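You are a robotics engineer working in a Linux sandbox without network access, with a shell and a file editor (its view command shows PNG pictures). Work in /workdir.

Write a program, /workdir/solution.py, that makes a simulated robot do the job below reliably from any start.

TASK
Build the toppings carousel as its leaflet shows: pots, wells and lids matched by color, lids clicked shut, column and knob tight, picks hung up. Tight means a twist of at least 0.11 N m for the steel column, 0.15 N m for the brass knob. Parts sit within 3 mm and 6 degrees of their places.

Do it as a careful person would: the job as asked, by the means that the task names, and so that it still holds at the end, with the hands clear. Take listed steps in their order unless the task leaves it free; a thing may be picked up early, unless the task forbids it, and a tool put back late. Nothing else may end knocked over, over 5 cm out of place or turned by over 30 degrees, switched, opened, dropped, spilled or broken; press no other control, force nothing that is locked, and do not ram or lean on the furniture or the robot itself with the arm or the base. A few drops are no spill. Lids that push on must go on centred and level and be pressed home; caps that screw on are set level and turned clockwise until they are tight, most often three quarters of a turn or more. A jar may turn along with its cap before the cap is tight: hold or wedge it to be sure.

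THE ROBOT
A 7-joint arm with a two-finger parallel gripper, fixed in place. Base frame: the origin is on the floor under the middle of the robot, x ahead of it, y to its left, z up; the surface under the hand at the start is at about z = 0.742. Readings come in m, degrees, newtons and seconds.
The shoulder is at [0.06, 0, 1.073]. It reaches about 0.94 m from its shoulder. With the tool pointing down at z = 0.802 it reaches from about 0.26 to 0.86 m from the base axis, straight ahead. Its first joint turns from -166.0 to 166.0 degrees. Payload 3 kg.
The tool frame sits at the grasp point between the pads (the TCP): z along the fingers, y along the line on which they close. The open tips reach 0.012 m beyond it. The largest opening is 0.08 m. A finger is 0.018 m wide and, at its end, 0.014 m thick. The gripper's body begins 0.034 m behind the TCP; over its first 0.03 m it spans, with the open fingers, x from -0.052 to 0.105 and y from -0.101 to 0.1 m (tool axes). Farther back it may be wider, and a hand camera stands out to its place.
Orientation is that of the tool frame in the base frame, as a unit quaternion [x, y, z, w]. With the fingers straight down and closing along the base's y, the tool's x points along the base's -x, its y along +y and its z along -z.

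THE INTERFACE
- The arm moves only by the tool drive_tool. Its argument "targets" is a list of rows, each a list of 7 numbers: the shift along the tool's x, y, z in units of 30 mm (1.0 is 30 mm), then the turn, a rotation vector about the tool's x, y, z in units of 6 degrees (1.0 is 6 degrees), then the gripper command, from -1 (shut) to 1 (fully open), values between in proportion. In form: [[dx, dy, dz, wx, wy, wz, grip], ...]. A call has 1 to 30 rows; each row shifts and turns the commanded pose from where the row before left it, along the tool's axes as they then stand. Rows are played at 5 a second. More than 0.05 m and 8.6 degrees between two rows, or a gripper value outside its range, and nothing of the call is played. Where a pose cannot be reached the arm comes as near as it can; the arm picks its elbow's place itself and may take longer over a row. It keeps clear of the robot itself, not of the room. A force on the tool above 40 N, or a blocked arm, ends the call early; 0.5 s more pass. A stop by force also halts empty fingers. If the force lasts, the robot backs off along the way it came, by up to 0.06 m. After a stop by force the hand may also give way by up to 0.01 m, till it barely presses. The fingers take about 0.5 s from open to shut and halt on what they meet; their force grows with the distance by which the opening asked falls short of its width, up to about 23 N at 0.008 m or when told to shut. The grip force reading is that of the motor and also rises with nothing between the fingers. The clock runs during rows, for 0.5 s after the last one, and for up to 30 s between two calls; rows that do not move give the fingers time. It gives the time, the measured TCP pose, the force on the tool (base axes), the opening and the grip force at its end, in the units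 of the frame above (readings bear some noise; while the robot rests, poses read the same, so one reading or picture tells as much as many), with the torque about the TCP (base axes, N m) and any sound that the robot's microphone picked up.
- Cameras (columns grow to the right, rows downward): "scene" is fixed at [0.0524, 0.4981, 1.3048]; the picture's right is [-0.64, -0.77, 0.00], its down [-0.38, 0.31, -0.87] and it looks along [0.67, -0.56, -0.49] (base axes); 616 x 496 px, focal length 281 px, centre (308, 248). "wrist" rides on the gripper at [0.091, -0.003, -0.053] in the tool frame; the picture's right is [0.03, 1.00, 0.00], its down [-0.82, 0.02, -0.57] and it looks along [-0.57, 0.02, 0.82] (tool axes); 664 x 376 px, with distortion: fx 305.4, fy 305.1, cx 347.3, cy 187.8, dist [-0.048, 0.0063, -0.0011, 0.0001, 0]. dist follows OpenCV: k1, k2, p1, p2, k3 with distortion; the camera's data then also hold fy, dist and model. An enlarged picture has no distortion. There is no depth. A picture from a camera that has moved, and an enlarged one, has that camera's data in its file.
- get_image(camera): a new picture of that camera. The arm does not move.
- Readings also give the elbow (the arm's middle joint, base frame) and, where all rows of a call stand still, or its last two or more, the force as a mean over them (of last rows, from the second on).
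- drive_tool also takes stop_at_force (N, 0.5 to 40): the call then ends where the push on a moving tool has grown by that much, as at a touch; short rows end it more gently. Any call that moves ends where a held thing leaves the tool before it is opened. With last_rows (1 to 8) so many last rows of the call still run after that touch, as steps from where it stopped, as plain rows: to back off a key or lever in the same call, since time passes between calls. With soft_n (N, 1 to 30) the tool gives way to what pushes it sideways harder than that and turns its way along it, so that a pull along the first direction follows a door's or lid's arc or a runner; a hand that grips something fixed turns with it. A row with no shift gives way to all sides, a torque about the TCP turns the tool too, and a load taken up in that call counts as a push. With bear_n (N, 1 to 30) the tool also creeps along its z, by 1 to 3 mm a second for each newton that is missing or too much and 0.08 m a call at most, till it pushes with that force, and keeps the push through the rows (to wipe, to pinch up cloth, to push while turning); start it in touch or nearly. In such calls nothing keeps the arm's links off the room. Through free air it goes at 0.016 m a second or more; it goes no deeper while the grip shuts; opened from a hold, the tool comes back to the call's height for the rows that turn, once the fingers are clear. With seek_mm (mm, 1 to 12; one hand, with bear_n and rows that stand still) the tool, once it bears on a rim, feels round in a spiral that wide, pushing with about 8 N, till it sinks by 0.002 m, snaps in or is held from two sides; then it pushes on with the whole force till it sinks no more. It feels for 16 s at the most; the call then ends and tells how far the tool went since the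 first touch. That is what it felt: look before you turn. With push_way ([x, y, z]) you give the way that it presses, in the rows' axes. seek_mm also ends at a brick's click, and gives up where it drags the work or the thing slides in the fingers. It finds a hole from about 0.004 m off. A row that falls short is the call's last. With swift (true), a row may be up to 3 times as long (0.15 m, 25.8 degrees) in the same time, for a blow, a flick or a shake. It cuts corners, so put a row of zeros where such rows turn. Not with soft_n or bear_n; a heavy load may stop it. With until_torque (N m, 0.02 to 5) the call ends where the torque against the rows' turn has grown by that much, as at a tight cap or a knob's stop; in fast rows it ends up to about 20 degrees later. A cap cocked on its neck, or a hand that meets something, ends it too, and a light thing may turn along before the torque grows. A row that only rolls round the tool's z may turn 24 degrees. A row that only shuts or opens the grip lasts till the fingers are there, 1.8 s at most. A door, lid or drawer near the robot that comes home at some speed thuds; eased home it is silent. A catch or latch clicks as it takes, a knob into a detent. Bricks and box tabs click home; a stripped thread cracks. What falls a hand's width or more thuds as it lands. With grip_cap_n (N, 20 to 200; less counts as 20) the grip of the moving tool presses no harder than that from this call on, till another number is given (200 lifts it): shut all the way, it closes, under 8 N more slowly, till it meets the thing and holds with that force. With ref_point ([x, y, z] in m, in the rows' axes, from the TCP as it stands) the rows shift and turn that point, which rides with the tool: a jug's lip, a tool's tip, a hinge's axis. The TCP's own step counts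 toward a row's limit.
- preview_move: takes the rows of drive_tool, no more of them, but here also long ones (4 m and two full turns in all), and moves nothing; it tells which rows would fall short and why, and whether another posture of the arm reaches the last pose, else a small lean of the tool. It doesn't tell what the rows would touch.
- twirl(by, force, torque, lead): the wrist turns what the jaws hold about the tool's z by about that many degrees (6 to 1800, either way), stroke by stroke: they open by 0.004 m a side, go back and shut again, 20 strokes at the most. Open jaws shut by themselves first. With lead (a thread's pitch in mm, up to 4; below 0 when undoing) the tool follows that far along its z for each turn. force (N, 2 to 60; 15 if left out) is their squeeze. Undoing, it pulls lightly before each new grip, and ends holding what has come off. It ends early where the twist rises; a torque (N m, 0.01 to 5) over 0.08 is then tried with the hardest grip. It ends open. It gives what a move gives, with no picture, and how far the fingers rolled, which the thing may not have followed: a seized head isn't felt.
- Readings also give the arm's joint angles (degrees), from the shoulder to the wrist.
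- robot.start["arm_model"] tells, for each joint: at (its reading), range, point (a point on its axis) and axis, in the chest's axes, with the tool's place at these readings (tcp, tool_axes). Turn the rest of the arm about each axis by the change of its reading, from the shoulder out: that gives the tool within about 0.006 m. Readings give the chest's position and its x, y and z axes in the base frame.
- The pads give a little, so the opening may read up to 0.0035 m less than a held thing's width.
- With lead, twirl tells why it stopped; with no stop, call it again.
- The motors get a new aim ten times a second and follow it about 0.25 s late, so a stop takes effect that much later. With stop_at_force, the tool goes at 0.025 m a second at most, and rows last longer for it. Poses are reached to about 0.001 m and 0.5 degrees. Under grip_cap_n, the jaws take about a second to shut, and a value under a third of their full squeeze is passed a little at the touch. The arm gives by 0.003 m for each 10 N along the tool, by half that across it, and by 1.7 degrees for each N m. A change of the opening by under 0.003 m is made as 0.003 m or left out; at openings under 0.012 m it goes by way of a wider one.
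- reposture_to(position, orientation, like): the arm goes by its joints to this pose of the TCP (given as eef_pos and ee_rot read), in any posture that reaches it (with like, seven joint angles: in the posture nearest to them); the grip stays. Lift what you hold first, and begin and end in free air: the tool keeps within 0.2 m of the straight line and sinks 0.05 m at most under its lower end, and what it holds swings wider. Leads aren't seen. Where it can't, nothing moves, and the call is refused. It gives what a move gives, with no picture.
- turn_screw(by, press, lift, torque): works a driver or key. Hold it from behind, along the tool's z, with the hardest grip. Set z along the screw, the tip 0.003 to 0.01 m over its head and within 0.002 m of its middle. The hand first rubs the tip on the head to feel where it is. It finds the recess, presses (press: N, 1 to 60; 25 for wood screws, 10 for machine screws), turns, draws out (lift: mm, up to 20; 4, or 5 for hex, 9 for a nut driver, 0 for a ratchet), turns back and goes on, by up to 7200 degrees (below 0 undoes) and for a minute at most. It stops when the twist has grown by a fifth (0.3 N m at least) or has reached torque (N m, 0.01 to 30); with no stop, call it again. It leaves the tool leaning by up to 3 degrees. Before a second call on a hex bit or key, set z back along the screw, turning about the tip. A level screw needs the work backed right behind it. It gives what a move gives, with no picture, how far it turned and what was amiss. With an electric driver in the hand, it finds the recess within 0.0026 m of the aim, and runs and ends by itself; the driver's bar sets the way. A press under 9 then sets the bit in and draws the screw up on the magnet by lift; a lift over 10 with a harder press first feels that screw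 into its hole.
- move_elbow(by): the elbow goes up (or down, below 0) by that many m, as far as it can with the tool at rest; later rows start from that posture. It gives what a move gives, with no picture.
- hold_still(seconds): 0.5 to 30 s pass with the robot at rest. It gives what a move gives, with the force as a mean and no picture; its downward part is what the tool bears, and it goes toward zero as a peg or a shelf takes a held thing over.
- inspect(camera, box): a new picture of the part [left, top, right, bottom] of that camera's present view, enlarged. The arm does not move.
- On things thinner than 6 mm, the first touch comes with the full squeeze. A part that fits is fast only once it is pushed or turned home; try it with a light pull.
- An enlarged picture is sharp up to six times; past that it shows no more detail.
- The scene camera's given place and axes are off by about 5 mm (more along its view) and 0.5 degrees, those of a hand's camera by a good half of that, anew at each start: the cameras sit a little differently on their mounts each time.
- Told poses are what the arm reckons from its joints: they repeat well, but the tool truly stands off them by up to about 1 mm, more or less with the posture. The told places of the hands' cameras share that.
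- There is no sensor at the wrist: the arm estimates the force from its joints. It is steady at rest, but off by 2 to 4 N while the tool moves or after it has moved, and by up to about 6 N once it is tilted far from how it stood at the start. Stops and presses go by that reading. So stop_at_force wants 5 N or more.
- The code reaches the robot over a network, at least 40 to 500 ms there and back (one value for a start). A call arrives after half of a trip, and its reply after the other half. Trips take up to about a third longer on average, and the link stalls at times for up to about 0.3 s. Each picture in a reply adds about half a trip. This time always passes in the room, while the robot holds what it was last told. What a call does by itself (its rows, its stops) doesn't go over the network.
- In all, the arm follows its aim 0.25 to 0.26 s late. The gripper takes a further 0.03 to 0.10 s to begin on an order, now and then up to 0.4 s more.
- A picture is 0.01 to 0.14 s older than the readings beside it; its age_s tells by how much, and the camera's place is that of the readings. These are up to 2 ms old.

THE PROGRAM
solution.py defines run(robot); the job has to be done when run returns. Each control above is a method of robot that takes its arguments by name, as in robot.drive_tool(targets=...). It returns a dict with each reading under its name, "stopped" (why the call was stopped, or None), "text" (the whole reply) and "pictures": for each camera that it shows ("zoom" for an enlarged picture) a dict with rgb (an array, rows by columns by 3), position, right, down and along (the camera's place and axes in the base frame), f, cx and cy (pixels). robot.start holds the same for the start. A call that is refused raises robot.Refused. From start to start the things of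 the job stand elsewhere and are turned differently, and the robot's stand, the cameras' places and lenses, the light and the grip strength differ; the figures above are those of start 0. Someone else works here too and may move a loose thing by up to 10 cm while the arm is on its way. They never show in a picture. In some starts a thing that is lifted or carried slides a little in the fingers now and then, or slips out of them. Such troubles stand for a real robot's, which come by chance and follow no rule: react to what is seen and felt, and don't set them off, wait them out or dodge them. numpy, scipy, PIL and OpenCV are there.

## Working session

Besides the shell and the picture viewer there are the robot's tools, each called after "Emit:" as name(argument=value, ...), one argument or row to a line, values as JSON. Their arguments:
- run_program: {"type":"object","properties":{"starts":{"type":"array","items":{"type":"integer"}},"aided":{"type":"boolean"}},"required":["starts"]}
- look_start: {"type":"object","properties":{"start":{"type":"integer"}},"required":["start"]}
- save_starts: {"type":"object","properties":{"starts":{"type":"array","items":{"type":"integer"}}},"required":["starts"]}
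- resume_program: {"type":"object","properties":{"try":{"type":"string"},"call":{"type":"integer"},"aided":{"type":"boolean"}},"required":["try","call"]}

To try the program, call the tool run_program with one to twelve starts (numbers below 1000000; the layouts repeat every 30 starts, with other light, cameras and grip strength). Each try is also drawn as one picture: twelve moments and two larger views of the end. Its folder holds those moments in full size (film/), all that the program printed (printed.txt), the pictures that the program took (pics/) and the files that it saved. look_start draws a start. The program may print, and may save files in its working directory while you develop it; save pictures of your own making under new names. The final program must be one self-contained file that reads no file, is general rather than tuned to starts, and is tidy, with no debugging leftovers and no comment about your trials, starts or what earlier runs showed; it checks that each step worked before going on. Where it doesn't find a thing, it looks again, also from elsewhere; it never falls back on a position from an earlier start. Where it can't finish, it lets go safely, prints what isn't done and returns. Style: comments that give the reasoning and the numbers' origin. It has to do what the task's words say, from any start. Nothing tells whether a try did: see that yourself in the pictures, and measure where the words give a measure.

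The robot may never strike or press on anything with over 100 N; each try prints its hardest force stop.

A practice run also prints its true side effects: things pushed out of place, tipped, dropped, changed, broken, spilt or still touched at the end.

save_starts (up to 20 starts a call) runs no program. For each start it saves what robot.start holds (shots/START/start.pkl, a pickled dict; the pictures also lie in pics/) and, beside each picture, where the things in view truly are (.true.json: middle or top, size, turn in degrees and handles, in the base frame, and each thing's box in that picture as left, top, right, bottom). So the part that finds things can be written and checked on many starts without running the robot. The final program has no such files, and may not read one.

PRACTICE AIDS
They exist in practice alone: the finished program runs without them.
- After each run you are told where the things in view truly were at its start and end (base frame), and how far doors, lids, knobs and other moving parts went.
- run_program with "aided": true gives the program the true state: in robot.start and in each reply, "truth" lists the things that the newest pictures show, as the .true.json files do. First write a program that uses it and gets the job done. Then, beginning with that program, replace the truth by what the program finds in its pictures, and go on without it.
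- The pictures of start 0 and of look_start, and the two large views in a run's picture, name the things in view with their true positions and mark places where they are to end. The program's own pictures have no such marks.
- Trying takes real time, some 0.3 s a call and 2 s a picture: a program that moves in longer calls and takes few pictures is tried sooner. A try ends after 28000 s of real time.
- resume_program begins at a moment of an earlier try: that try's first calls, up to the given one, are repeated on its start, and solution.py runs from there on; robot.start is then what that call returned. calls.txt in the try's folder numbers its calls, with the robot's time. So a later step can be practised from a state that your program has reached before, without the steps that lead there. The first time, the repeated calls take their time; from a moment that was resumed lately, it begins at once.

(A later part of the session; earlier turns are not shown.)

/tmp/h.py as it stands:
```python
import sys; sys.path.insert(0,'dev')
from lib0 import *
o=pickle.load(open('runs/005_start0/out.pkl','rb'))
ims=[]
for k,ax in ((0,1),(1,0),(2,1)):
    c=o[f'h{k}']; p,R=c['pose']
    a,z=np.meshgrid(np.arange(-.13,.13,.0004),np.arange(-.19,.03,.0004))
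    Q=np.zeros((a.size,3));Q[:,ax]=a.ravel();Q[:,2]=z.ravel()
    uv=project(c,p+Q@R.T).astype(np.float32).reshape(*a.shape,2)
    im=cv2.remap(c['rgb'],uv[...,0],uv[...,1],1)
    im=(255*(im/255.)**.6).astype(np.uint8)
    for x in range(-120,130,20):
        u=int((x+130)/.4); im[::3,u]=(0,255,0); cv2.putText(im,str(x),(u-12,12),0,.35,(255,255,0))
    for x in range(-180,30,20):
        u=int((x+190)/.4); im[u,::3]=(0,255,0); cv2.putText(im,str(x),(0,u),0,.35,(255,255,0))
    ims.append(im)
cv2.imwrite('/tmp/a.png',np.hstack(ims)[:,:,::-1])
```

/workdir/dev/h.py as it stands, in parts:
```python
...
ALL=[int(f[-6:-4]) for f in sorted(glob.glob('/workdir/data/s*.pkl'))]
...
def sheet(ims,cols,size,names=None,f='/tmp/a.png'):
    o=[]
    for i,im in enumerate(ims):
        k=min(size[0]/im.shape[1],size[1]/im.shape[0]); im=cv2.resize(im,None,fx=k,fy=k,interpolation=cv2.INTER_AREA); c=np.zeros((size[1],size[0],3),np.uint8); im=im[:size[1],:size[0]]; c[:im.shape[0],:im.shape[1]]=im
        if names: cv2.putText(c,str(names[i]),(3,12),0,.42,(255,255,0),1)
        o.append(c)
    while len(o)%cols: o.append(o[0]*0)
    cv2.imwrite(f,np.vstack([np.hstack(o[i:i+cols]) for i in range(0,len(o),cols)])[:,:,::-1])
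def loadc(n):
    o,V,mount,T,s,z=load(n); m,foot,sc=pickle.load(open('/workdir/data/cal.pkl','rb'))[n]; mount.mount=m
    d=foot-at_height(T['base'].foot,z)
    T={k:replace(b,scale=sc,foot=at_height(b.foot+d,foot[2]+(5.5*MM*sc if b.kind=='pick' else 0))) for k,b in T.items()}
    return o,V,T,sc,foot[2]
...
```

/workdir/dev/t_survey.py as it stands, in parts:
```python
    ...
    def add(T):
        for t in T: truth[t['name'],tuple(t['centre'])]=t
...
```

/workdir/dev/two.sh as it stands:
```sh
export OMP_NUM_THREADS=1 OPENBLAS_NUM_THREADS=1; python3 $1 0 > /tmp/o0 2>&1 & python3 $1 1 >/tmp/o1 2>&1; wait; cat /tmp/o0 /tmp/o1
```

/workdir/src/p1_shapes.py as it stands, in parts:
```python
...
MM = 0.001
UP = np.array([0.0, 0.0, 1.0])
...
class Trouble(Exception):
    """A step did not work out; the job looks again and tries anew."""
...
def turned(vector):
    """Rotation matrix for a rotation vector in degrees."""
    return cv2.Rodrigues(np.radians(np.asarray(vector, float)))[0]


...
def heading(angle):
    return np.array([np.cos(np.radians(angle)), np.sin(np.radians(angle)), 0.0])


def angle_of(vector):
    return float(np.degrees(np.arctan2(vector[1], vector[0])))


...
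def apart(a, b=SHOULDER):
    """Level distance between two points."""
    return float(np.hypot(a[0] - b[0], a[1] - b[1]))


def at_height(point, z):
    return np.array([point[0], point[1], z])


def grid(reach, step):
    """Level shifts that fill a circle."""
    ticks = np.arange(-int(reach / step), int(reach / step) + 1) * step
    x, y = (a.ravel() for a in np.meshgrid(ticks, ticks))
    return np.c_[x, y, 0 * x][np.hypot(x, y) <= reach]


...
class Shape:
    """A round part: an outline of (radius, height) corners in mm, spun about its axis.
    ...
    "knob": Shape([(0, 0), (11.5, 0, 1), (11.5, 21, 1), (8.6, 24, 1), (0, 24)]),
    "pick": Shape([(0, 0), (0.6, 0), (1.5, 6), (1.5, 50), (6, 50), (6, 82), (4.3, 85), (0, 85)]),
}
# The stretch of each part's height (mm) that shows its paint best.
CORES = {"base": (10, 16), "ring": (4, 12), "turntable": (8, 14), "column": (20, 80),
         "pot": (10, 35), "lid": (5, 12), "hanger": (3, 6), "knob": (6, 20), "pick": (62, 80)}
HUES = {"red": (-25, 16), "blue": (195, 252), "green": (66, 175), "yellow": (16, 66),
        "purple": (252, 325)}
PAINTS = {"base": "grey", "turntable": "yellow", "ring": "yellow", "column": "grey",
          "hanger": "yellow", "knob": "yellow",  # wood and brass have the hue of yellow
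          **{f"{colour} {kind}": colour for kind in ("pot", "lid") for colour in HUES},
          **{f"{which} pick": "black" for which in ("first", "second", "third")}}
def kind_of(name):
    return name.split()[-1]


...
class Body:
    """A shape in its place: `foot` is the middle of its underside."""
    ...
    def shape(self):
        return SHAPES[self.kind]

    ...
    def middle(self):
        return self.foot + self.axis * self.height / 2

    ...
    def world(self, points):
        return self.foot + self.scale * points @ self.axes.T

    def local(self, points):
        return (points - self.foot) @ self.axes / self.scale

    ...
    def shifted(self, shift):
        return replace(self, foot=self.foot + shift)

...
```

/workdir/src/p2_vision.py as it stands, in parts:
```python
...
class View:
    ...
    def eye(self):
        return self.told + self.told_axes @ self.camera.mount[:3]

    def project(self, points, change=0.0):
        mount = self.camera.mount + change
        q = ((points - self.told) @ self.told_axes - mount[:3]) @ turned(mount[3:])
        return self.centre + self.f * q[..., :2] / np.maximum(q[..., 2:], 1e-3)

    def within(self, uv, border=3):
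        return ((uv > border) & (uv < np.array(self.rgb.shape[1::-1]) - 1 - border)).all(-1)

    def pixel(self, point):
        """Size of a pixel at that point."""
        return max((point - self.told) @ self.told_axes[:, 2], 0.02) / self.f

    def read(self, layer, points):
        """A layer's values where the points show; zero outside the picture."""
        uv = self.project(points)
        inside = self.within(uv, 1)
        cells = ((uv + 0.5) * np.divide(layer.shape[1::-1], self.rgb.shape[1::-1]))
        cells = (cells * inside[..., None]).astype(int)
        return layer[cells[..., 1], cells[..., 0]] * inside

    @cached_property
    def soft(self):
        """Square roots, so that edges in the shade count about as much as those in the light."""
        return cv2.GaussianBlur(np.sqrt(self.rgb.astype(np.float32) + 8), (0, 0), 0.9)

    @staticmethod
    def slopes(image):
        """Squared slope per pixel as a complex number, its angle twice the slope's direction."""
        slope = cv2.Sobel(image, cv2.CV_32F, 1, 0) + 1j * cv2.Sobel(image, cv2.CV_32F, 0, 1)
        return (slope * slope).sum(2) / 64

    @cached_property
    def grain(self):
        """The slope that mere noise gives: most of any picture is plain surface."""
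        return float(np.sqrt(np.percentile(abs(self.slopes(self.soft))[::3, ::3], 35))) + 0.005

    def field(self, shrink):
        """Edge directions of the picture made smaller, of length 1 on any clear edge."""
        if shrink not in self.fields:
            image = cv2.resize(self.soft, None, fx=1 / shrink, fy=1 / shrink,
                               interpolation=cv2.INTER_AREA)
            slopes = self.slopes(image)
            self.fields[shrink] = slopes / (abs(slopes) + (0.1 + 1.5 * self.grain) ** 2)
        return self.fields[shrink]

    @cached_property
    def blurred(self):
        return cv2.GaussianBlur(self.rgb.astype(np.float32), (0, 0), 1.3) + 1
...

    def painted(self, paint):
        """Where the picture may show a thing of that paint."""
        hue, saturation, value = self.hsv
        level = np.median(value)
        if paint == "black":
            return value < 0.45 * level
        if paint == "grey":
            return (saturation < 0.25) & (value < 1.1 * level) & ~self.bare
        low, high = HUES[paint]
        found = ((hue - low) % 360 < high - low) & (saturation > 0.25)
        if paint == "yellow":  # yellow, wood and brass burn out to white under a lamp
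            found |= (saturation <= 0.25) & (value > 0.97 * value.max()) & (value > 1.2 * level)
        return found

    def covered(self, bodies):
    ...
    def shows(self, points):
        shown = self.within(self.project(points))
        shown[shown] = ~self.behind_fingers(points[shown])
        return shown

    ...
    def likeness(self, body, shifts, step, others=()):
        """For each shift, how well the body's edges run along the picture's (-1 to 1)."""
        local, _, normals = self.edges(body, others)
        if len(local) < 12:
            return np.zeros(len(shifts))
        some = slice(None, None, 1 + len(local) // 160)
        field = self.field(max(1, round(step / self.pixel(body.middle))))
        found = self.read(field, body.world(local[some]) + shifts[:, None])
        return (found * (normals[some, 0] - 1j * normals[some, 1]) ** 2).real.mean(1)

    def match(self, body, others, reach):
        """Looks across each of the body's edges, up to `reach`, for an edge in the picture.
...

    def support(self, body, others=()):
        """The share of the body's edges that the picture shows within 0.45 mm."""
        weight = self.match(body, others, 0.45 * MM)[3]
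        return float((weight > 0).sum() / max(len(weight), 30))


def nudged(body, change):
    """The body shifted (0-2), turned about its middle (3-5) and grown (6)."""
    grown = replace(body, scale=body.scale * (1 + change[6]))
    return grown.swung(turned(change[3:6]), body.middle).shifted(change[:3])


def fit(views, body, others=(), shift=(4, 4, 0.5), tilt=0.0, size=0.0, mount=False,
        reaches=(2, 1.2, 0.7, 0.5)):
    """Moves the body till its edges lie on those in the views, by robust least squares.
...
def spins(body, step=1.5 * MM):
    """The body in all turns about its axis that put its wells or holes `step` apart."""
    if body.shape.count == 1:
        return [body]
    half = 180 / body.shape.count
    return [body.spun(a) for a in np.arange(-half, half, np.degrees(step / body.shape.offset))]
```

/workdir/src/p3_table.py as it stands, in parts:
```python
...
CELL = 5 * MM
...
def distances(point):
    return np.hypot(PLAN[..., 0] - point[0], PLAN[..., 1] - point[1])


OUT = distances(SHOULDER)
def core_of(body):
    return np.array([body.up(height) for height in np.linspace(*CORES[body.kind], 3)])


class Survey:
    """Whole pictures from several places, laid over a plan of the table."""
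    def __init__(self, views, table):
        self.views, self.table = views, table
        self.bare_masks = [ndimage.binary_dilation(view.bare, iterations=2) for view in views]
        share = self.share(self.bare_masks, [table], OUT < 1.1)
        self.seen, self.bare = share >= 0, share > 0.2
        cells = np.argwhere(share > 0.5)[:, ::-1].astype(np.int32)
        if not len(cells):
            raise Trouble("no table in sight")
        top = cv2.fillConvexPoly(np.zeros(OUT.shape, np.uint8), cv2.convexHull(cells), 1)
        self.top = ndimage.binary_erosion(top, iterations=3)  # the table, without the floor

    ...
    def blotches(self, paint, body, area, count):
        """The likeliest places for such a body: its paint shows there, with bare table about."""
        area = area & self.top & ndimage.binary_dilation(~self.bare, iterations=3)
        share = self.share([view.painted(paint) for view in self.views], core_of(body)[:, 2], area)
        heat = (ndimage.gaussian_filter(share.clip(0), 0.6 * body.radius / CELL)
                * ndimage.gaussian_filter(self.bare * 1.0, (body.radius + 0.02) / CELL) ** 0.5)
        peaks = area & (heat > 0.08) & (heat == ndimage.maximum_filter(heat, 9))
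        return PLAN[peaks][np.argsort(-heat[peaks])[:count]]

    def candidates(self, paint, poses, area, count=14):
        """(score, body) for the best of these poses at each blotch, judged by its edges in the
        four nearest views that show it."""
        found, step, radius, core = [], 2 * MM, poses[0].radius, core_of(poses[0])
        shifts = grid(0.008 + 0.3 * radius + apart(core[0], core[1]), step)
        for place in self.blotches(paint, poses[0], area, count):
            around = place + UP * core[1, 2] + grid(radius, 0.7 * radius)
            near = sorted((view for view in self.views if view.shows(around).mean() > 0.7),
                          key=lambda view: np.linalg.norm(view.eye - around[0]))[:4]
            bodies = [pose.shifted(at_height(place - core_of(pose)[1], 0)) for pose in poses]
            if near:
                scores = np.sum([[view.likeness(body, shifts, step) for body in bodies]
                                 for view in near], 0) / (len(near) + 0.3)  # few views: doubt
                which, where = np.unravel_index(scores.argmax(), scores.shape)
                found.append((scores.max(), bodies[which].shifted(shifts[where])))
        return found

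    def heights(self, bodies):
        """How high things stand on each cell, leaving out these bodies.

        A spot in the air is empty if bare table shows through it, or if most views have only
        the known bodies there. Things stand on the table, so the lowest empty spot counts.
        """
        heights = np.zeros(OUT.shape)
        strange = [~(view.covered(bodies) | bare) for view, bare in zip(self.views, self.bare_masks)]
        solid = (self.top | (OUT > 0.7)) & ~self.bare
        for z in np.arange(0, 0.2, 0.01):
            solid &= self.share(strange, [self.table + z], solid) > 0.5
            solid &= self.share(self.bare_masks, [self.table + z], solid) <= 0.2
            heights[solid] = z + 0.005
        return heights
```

```bash
cd /workdir && python3 - <<'E'
s=open('src/p2_vision.py').read()
s=s.replace('''    def painted(self, paint):
        """Where the picture may show a thing of that paint."""
        hue, saturation, value = self.hsv
        level = np.median(value)
        if paint == "black":
            return value < 0.45 * level
        if paint == "grey":
            return (saturation < 0.25) & (value < 1.1 * level) & ~self.bare
        low, high = HUES[paint]
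        found = ((hue - low) % 360 < high - low) & (saturation > 0.25)
        if paint == "yellow":  # yellow, wood and brass burn out to white under a lamp
            found |= (saturation <= 0.25) & (value > 0.97 * value.max()) & (value > 1.2 * level)
        return found
''','''    @cached_property
    def painted(self):
        """For each paint, where the picture may show it."""
        hue, saturation, value = self.hsv
        level, pale = np.median(value), saturation < 0.25
        masks = {paint: ((hue - low) % 360 < high - low) & ~pale
                 for paint, (low, high) in HUES.items()}
        # Yellow, wood and brass burn out to white under a lamp.
        masks["yellow"] |= pale & (value > 0.93 * value.max()) & ~self.bare
        return {**masks, "black": value < 0.45 * level,
                "grey": pale & (value < 1.1 * level) & ~self.bare}

    def wears(self, body, paint):
        """The share of the body's near side that has this paint. Tops tell less: they glare,
        and a pot's shows its topping."""
        way = angle_of(body.local(self.eye))
        side = [heading(way + angle) * body.shape.radius * 0.85 + UP * height * MM
                for angle in (-35, 0, 35) for height in np.linspace(*CORES[body.kind], 3)]
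        return self.read(self.painted[paint], body.world(np.array(side))).mean()
''')
open('src/p2_vision.py','w').write(s)
s=open('src/p1_shapes.py').read()
s=s.replace('''(4.3, 85), (0, 85)]),
''','''(4.3, 85), (0, 85)]),
    "handle": Shape([(0, 50), (6, 50), (6, 82), (4.3, 85), (0, 85)]),  # a pick in its block
''').replace('''"knob": (6, 20), "pick": (62, 80)}''','''"knob": (6, 20), "pick": (58, 78),
         "handle": (58, 78)}''').replace('"green": (66, 175), "yellow": (16, 66)','"green": (75, 175), "yellow": (16, 75)')
open('src/p1_shapes.py','w').write(s)
s=open('src/p3_table.py').read()
s=s.replace("view.painted(paint)","view.painted[paint]")
a=s.index("    def candidates"); b=s.index("    def heights")
s=s[:a]+'''    def candidates(self, paint, poses, area):
        """(score, body) for the best of these poses at each blotch, judged by its edges in the
        four nearest views that show it, and by its paint in all of them."""
        found, step, radius, core = [], 2 * MM, poses[0].radius, core_of(poses[0])
        shifts = grid(0.008 + 0.45 * radius + apart(core[0], core[1]), step)
        for place in self.blotches(paint, poses[0], area, 4 if len(poses) > 12 else 16):
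            around = place + UP * core[1, 2] + grid(radius, 0.7 * radius)
            views = sorted((view for view in self.views if view.shows(around).mean() > 0.7),
                           key=lambda view: np.linalg.norm(view.eye - around[0]))
            if views:
                bodies = [pose.shifted(at_height(place - core_of(pose)[1], 0)) for pose in poses]
                scores = np.mean([[view.likeness(body, shifts, step) for body in bodies]
                                  for view in views[:4]], 0)
                which, where = np.unravel_index(scores.argmax(), scores.shape)
                body = bodies[which].shifted(shifts[where])
                worn = np.mean([view.wears(body, paint) for view in views])
                doubt = 1 + 0.3 / len(views)
                found.append((scores.max() * min(0.3 + worn, 1) / doubt, body))
        return found

    def identify(self, poses, area, known=()):
        """Finds the parts named in `poses` (name: lists of poses that are alike in height).
        The surest matches come first and keep the others off their ground."""
        found, big = {}, [name for name in poses if name in ("base", "turntable")]
        for names in (big, [name for name in poses if name not in big]):
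            for body in (*known, *found.values()):  # the turntable's wells look like lids
                area = area & (distances(body.middle) > body.radius)
            offers = [(score, name, body) for name in names for group in poses[name]
                      for score, body in self.candidates(PAINTS[name], group, area)]
            for score, name, body in sorted(offers, key=lambda offer: -offer[0]):
                if score > 0.3 and name not in found and all(
                        apart(body.middle, other.middle) > 0.9 * (body.radius + other.radius)
                        for other in found.values()):
                    found[name] = body
                    self.scores = {**getattr(self, "scores", {}), name: score}  #DEV
        return found

'''+s[b:]
open('src/p3_table.py','w').write(s)
E
cat > /tmp/c.py <<'E'
exec(open('/workdir/dev/h.py').read())
import collections
S=collections.defaultdict(list); ims=[];nm=[]
for n in ALL[int(sys.argv[1])::2]:
    o,V,T,s,z=loadc(n); t=time.time(); vs=[v for k,v in V.items() if k[0] in 'wf']; Su=Survey(vs,z)
    area=(OUT>.2)&(OUT<.95)&(distances(T['base'].foot)<.62); P={}
    for name,paint in PAINTS.items():
        k=kind_of(name)
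        b=Body(k,UP*z,np.eye(3),s) if k!='pick' else Body('handle',UP*(z+5.5*MM*s),np.eye(3),s)
        P[name]=[spins(b,4*MM)]
    F=Su.identify(P,area)
    for name in PAINTS:
        tr=[q for kk,q in T.items() if kk==name or (kind_of(name)=='pick' and q.kind=='pick')]
        if name not in F: print(n,name,'MISSING'); continue
        S[kind_of(name)].append(Su.scores[name])
        if tr and min(apart(F[name].foot,q.foot) for q in tr)>.006: print(n,name,'WRONG %.2f %d'%(Su.scores[name],min(apart(F[name].foot,q.foot) for q in tr)*1000),len(tr))
    H=Su.heights(F.values())
    pickle.dump(({k:(b.kind,b.foot,b.axes,b.scale) for k,b in F.items()},H,Su.bare&Su.top),open(f'data/f{n}.pk','wb'))
    im=cv2.applyColorMap((H/.2*255).astype(np.uint8),cv2.COLORMAP_TURBO)[...,::-1].copy(); im[H==0]=np.where(Su.top,90,40)[H==0,None]
    for k,b in F.items(): cv2.circle(im,(int((b.foot[1]+1)/CELL),int((b.foot[0]+.3)/CELL)),int(b.radius/CELL+.5),(255,255,255),1)
    ims.append(im[::-1,::-1]); nm.append(n)
print(time.time()-t)
print('; '.join('%s %.2f/%.2f'%(k,*np.percentile(a,[0,50])) for k,a in S.items()))
sheet(ims[:12],4,(400,280),nm,f'/tmp/a{sys.argv[1]}.png')
E
bash dev/two.sh /tmp/c.py
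```

```text
44 ring WRONG 0.39 190 1
44 hanger MISSING
46 ring WRONG 0.65 173 1
53 hanger MISSING
13.53332805633545
base 0.54/0.65; turntable 0.56/0.67; ring 0.39/0.78; column 0.43/0.59; hanger 0.38/0.57; knob 0.59/0.74; pot 0.62/0.79; lid 0.51/0.88; pick 0.68/0.87
45 ring MISSING
45 hanger MISSING
11.98938775062561
base 0.64/0.67; turntable 0.50/0.64; ring 0.52/0.82; column 0.52/0.59; hanger 0.39/0.63; knob 0.40/0.74; pot 0.49/0.77; lid 0.55/0.86; pick 0.71/0.85
```

View /tmp/a1.png

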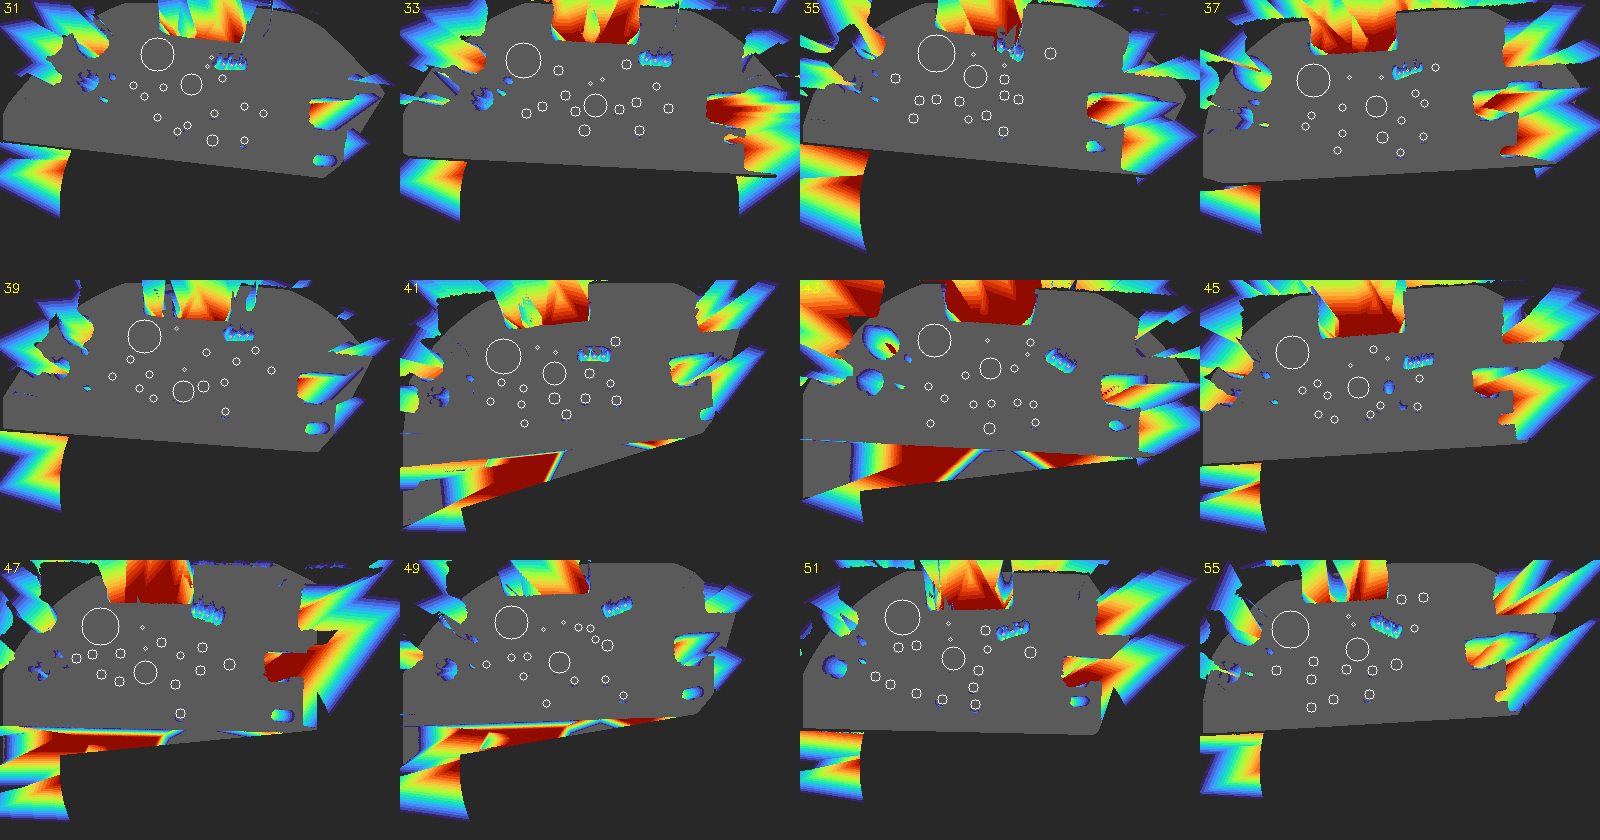

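```bash
cd /workdir && cat > /tmp/d.py <<'E'
exec(open('/workdir/dev/h.py').read())
ims=[];nm=[]
for n,name in ((44,'ring'),(44,'hanger'),(46,'ring'),(53,'hanger'),(45,'ring'),(45,'hanger')):
    o,V,T,s,z=loadc(n); b=T[name]; row=[]
    for k,v in V.items():
        if k[0] in 'wf' and v.shows(b.middle[None]).all():
            u=v.project(b.middle); im=cv2.getRectSubPix(v.rgb,(70,70),tuple(u)); m=cv2.getRectSubPix(np.dstack([v.painted['yellow'],v.painted['yellow'],v.bare]).astype(np.uint8)*255,(70,70),tuple(u))
            row.append((np.hstack([im,m])[::-1,::-1],'%d %.2f %.2f'%(n,v.likeness(b,grid(.004,.001),.002).max(),v.wears(b,'yellow'))))
    row=(row+[(im*0,'')]*6)[:6]; ims+=[r[0] for r in row]; nm+=[r[1] for r in row]
sheet(ims,6,(240,120),nm)
E
python3 /tmp/d.py
```

```text
(no output)
```

View /tmp/a.png

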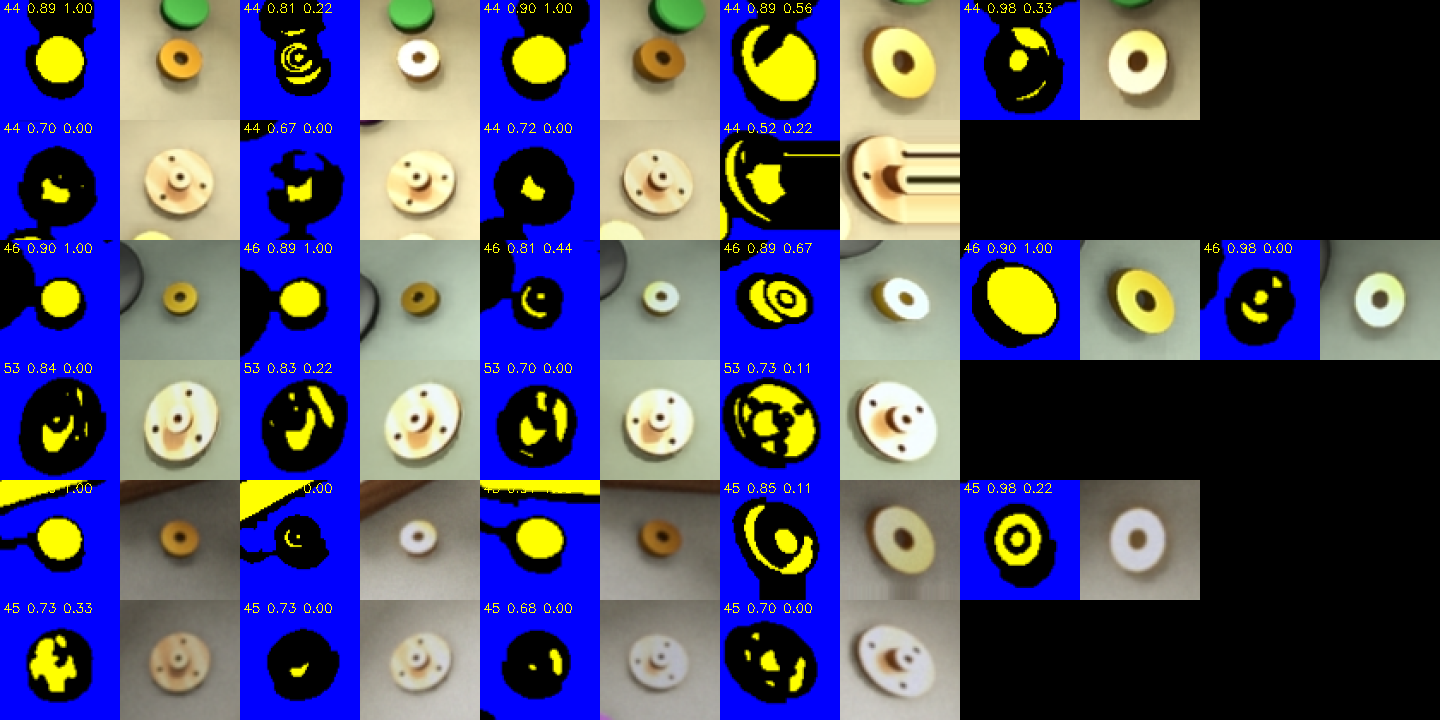

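```bash
cd /workdir && python3 - <<'E'
s=open('src/p2_vision.py').read()
s=s.replace('''pale & (value > 0.93 * value.max()) & ~self.bare''','''pale & (value > 1.2 * level) & ~self.bare''')
open('src/p2_vision.py','w').write(s)
s=open('src/p3_table.py').read()
s=s.replace('''        cells = np.argwhere(share > 0.5)[:, ::-1].astype(np.int32)
        if not len(cells):
            raise Trouble("no table in sight")
''','''        labels, count = ndimage.label(share > 0.5)
        if not count:
            raise Trouble("no table in sight")
        cells = np.argwhere(labels == np.bincount(labels[labels > 0]).argmax())
        cells = cells[:, ::-1].astype(np.int32)
''').replace("4 if len(poses) > 12 else 16","5 if len(poses) > 15 else 20")
open('src/p3_table.py','w').write(s)
E
bash dev/two.sh /tmp/c.py
```

```text
40 ring WRONG 0.51 165 1
19.71273922920227
base 0.54/0.65; turntable 0.58/0.65; ring 0.51/0.82; column 0.43/0.59; hanger 0.53/0.66; knob 0.59/0.74; pot 0.62/0.79; lid 0.71/0.88; pick 0.68/0.87
45 ring WRONG 0.59 143 1
47 ring WRONG 0.65 143 1
22.56293773651123
base 0.64/0.67; turntable 0.50/0.65; ring 0.59/0.82; column 0.52/0.59; hanger 0.55/0.65; knob 0.40/0.74; pot 0.49/0.77; lid 0.64/0.87; pick 0.71/0.85
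```

```bash
cd /workdir && cat > /tmp/d.py <<'E'
exec(open('/workdir/dev/h.py').read())
for n in (40,45,47):
    o,V,T,s,z=loadc(n); vs=[v for k,v in V.items() if k[0] in 'wf']; Su=Survey(vs,z)
    area=(OUT>.2)&(OUT<.95)&(distances(T['base'].foot)<.62)&(distances(T['turntable'].foot)>.09)
    for k in('ring','lid'):
        c=Su.candidates('yellow',[Body(k,UP*z,np.eye(3),s)],area)
        print(n,k,len(c),' '.join('#%d %.2f@%d'%(i,x[0],apart(x[1].foot,T['ring'].foot)*1000) for i,x in enumerate(c) if x[0]>.35))
import cProfile,pstats
p=cProfile.Profile(); p.runcall(Su.candidates,'yellow',spins(Body('hanger',UP*z,np.eye(3),s),4*MM),area); pstats.Stats(p).sort_stats('tottime').print_stats(5)
E
python3 /tmp/d.py | grep -v '^$'
```

```text
40 ring 20 #0 0.37@169 #2 0.82@2 #3 0.42@394 #5 0.51@165
40 lid 20 #0 0.48@169 #3 0.83@1 #4 0.46@394 #6 0.57@164
45 ring 20 #0 0.39@152 #2 0.80@1 #4 0.59@143
45 lid 20 #0 0.47@153 #4 0.86@1 #5 0.79@143
47 ring 20 #0 0.65@143 #1 0.37@408 #2 0.40@244 #3 0.84@1
47 lid 20 #0 0.51@239 #1 0.87@143 #2 0.41@409 #3 0.89@0
         337743 function calls in 5.483 seconds
   Ordered by: internal time
   List reduced from 175 to 5 due to restriction <5>
   ncalls  tottime  percall  cumtime  percall filename:lineno(function)
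     3000    1.485    0.000    1.548    0.001 /workdir/src/p2_vision.py:29(project)
    35633    1.015    0.000    1.015    0.000 {method 'reduce' of 'numpy.ufunc' objects}
     1016    0.685    0.001    3.134    0.003 /workdir/src/p2_vision.py:41(read)
      900    0.604    0.001    5.252    0.006 /workdir/src/p2_vision.py:155(likeness)
      900    0.291    0.000    1.451    0.002 /workdir/src/p2_vision.py:135(edges)
```

```bash
cd /workdir && python3 - <<'E'
s=open('src/p2_vision.py').read()
a=s.index("    def project("); b=s.index("    @cached_property\n    def soft")
s=s[:a]+'''    def project(self, points, change=0.0):
        mount = self.camera.mount + change
        axes = self.told_axes @ turned(mount[3:])
        q = (points - self.told - self.told_axes @ mount[:3]) @ axes
        return self.centre + self.f * q[..., :2] / np.maximum(q[..., 2:], 1e-3)

    def within(self, uv, border=3):
        (u, v), (rows, columns) = uv.T, self.rgb.shape[:2]
        return (u > border) & (v > border) & (u < columns - 1 - border) & (v < rows - 1 - border)

    def pixel(self, point):
        """Size of a pixel at that point."""
        return max((point - self.told) @ self.told_axes[:, 2], 0.02) / self.f

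    def read(self, layer, points, shifts=np.zeros(3)):
        """A layer's values where the points show, for each shift; zero outside the picture."""
        axes = self.told_axes @ turned(self.camera.mount[3:])
        x, y, z = (np.add.outer(shifts @ axis, (points - self.eye) @ axis) for axis in axes.T)
        z = self.f / np.maximum(z, 1e-3)
        columns, rows = (
            ((across * z + middle + 0.5) * (size / full) + 1).clip(0, size + 1).astype(int)
            for across, middle, size, full
            in zip((x, y), self.centre, layer.shape[::-1], self.rgb.shape[1::-1]))
        return np.pad(layer, 1)[rows, columns]

'''+s[b:]
s=s.replace("self.read(field, body.world(local[some]) + shifts[:, None])","self.read(field, body.world(local[some]), shifts)")
s=s.replace("return (found * (normals[some, 0] - 1j * normals[some, 1]) ** 2).real.mean(1)","return (found @ (normals[some, 0] - 1j * normals[some, 1]) ** 2).real / found.shape[1]")
a=s.index("    def support("); b=s.index("\n\ndef nudged")
s=s[:a]+'''    def support(self, body, others=()):
        """The share of the body's edges that the picture shows within a pixel or 0.5 mm."""
        local, found, _, weight = self.match(body, others, 0.7 * MM)
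        miss = np.linalg.norm(self.project(body.world(local)) - found, axis=1)
        near = np.exp(-(miss / max(1.2, 0.6 * MM / self.pixel(body.middle))) ** 4)
        return float(near[weight > 0].sum() / max(len(weight), 30))
'''+s[b:]
open('src/p2_vision.py','w').write(s)
s=open('src/p3_table.py').read()
s=s.replace('''                body = bodies[which].shifted(shifts[where])
                worn = np.mean([view.wears(body, paint) for view in views])
                doubt = 1 + 0.3 / len(views)
                found.append((scores.max() * min(0.3 + worn, 1) / doubt, body))
''','''                if scores.max() > 0.3:
                    body = fit(views[:4], bodies[which].shifted(shifts[where]), reaches=(3, 2, 1))
                    edges = np.mean([view.support(body) for view in views[:4]])
                    worn = np.mean([view.wears(body, paint) for view in views])
                    doubt = 1 + 0.3 / len(views)
                    found.append((edges * min(0.3 + worn, 1) / doubt, body))
''')
s=s.replace('''            for score, name, body in sorted(offers''','''            self.offers = getattr(self, "offers", []) + offers  #DEV
            for score, name, body in sorted(offers''')
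open('src/p3_table.py','w').write(s)
s=open('/tmp/c.py').read()
s=s.replace("S[kind_of(name)].append(Su.scores[name])","S[kind_of(name)].append((Su.scores[name],max([0]+[q[0] for q in Su.offers if q[1]==name and all(apart(q[2].foot,F[m].foot)>.01 for m in F if m==name or 'pick' in m)])))").replace("'%s %.2f/%.2f'%(k,*np.percentile(a,[0,50]))","'%s %.2f/%.2f wrong %.2f/%.2f'%(k,*np.percentile(np.array(a)[:,0],[0,50]),*np.percentile(np.array(a)[:,1],[50,100]))")
open('/tmp/c.py','w').write(s)
E
cp /tmp/c.py dev/t_ident.py; bash dev/two.sh /tmp/c.py
```

```text
11.1727774143219
base 0.63/0.72 wrong 0.00/0.40; turntable 0.49/0.63 wrong 0.00/0.00; ring 0.67/0.77 wrong 0.37/0.41; column 0.62/0.74 wrong 0.45/0.56; hanger 0.55/0.74 wrong 0.14/0.20; knob 0.46/0.65 wrong 0.22/0.36; pot 0.47/0.70 wrong 0.21/0.40; lid 0.56/0.75 wrong 0.27/0.53; pick 0.49/0.83 wrong 0.29/0.47
12.080772399902344
base 0.71/0.73 wrong 0.00/0.07; turntable 0.46/0.62 wrong 0.00/0.00; ring 0.66/0.77 wrong 0.36/0.41; column 0.55/0.73 wrong 0.46/0.56; hanger 0.59/0.76 wrong 0.17/0.24; knob 0.47/0.62 wrong 0.26/0.36; pot 0.45/0.69 wrong 0.21/0.42; lid 0.66/0.74 wrong 0.26/0.57; pick 0.59/0.81 wrong 0.27/0.46
```

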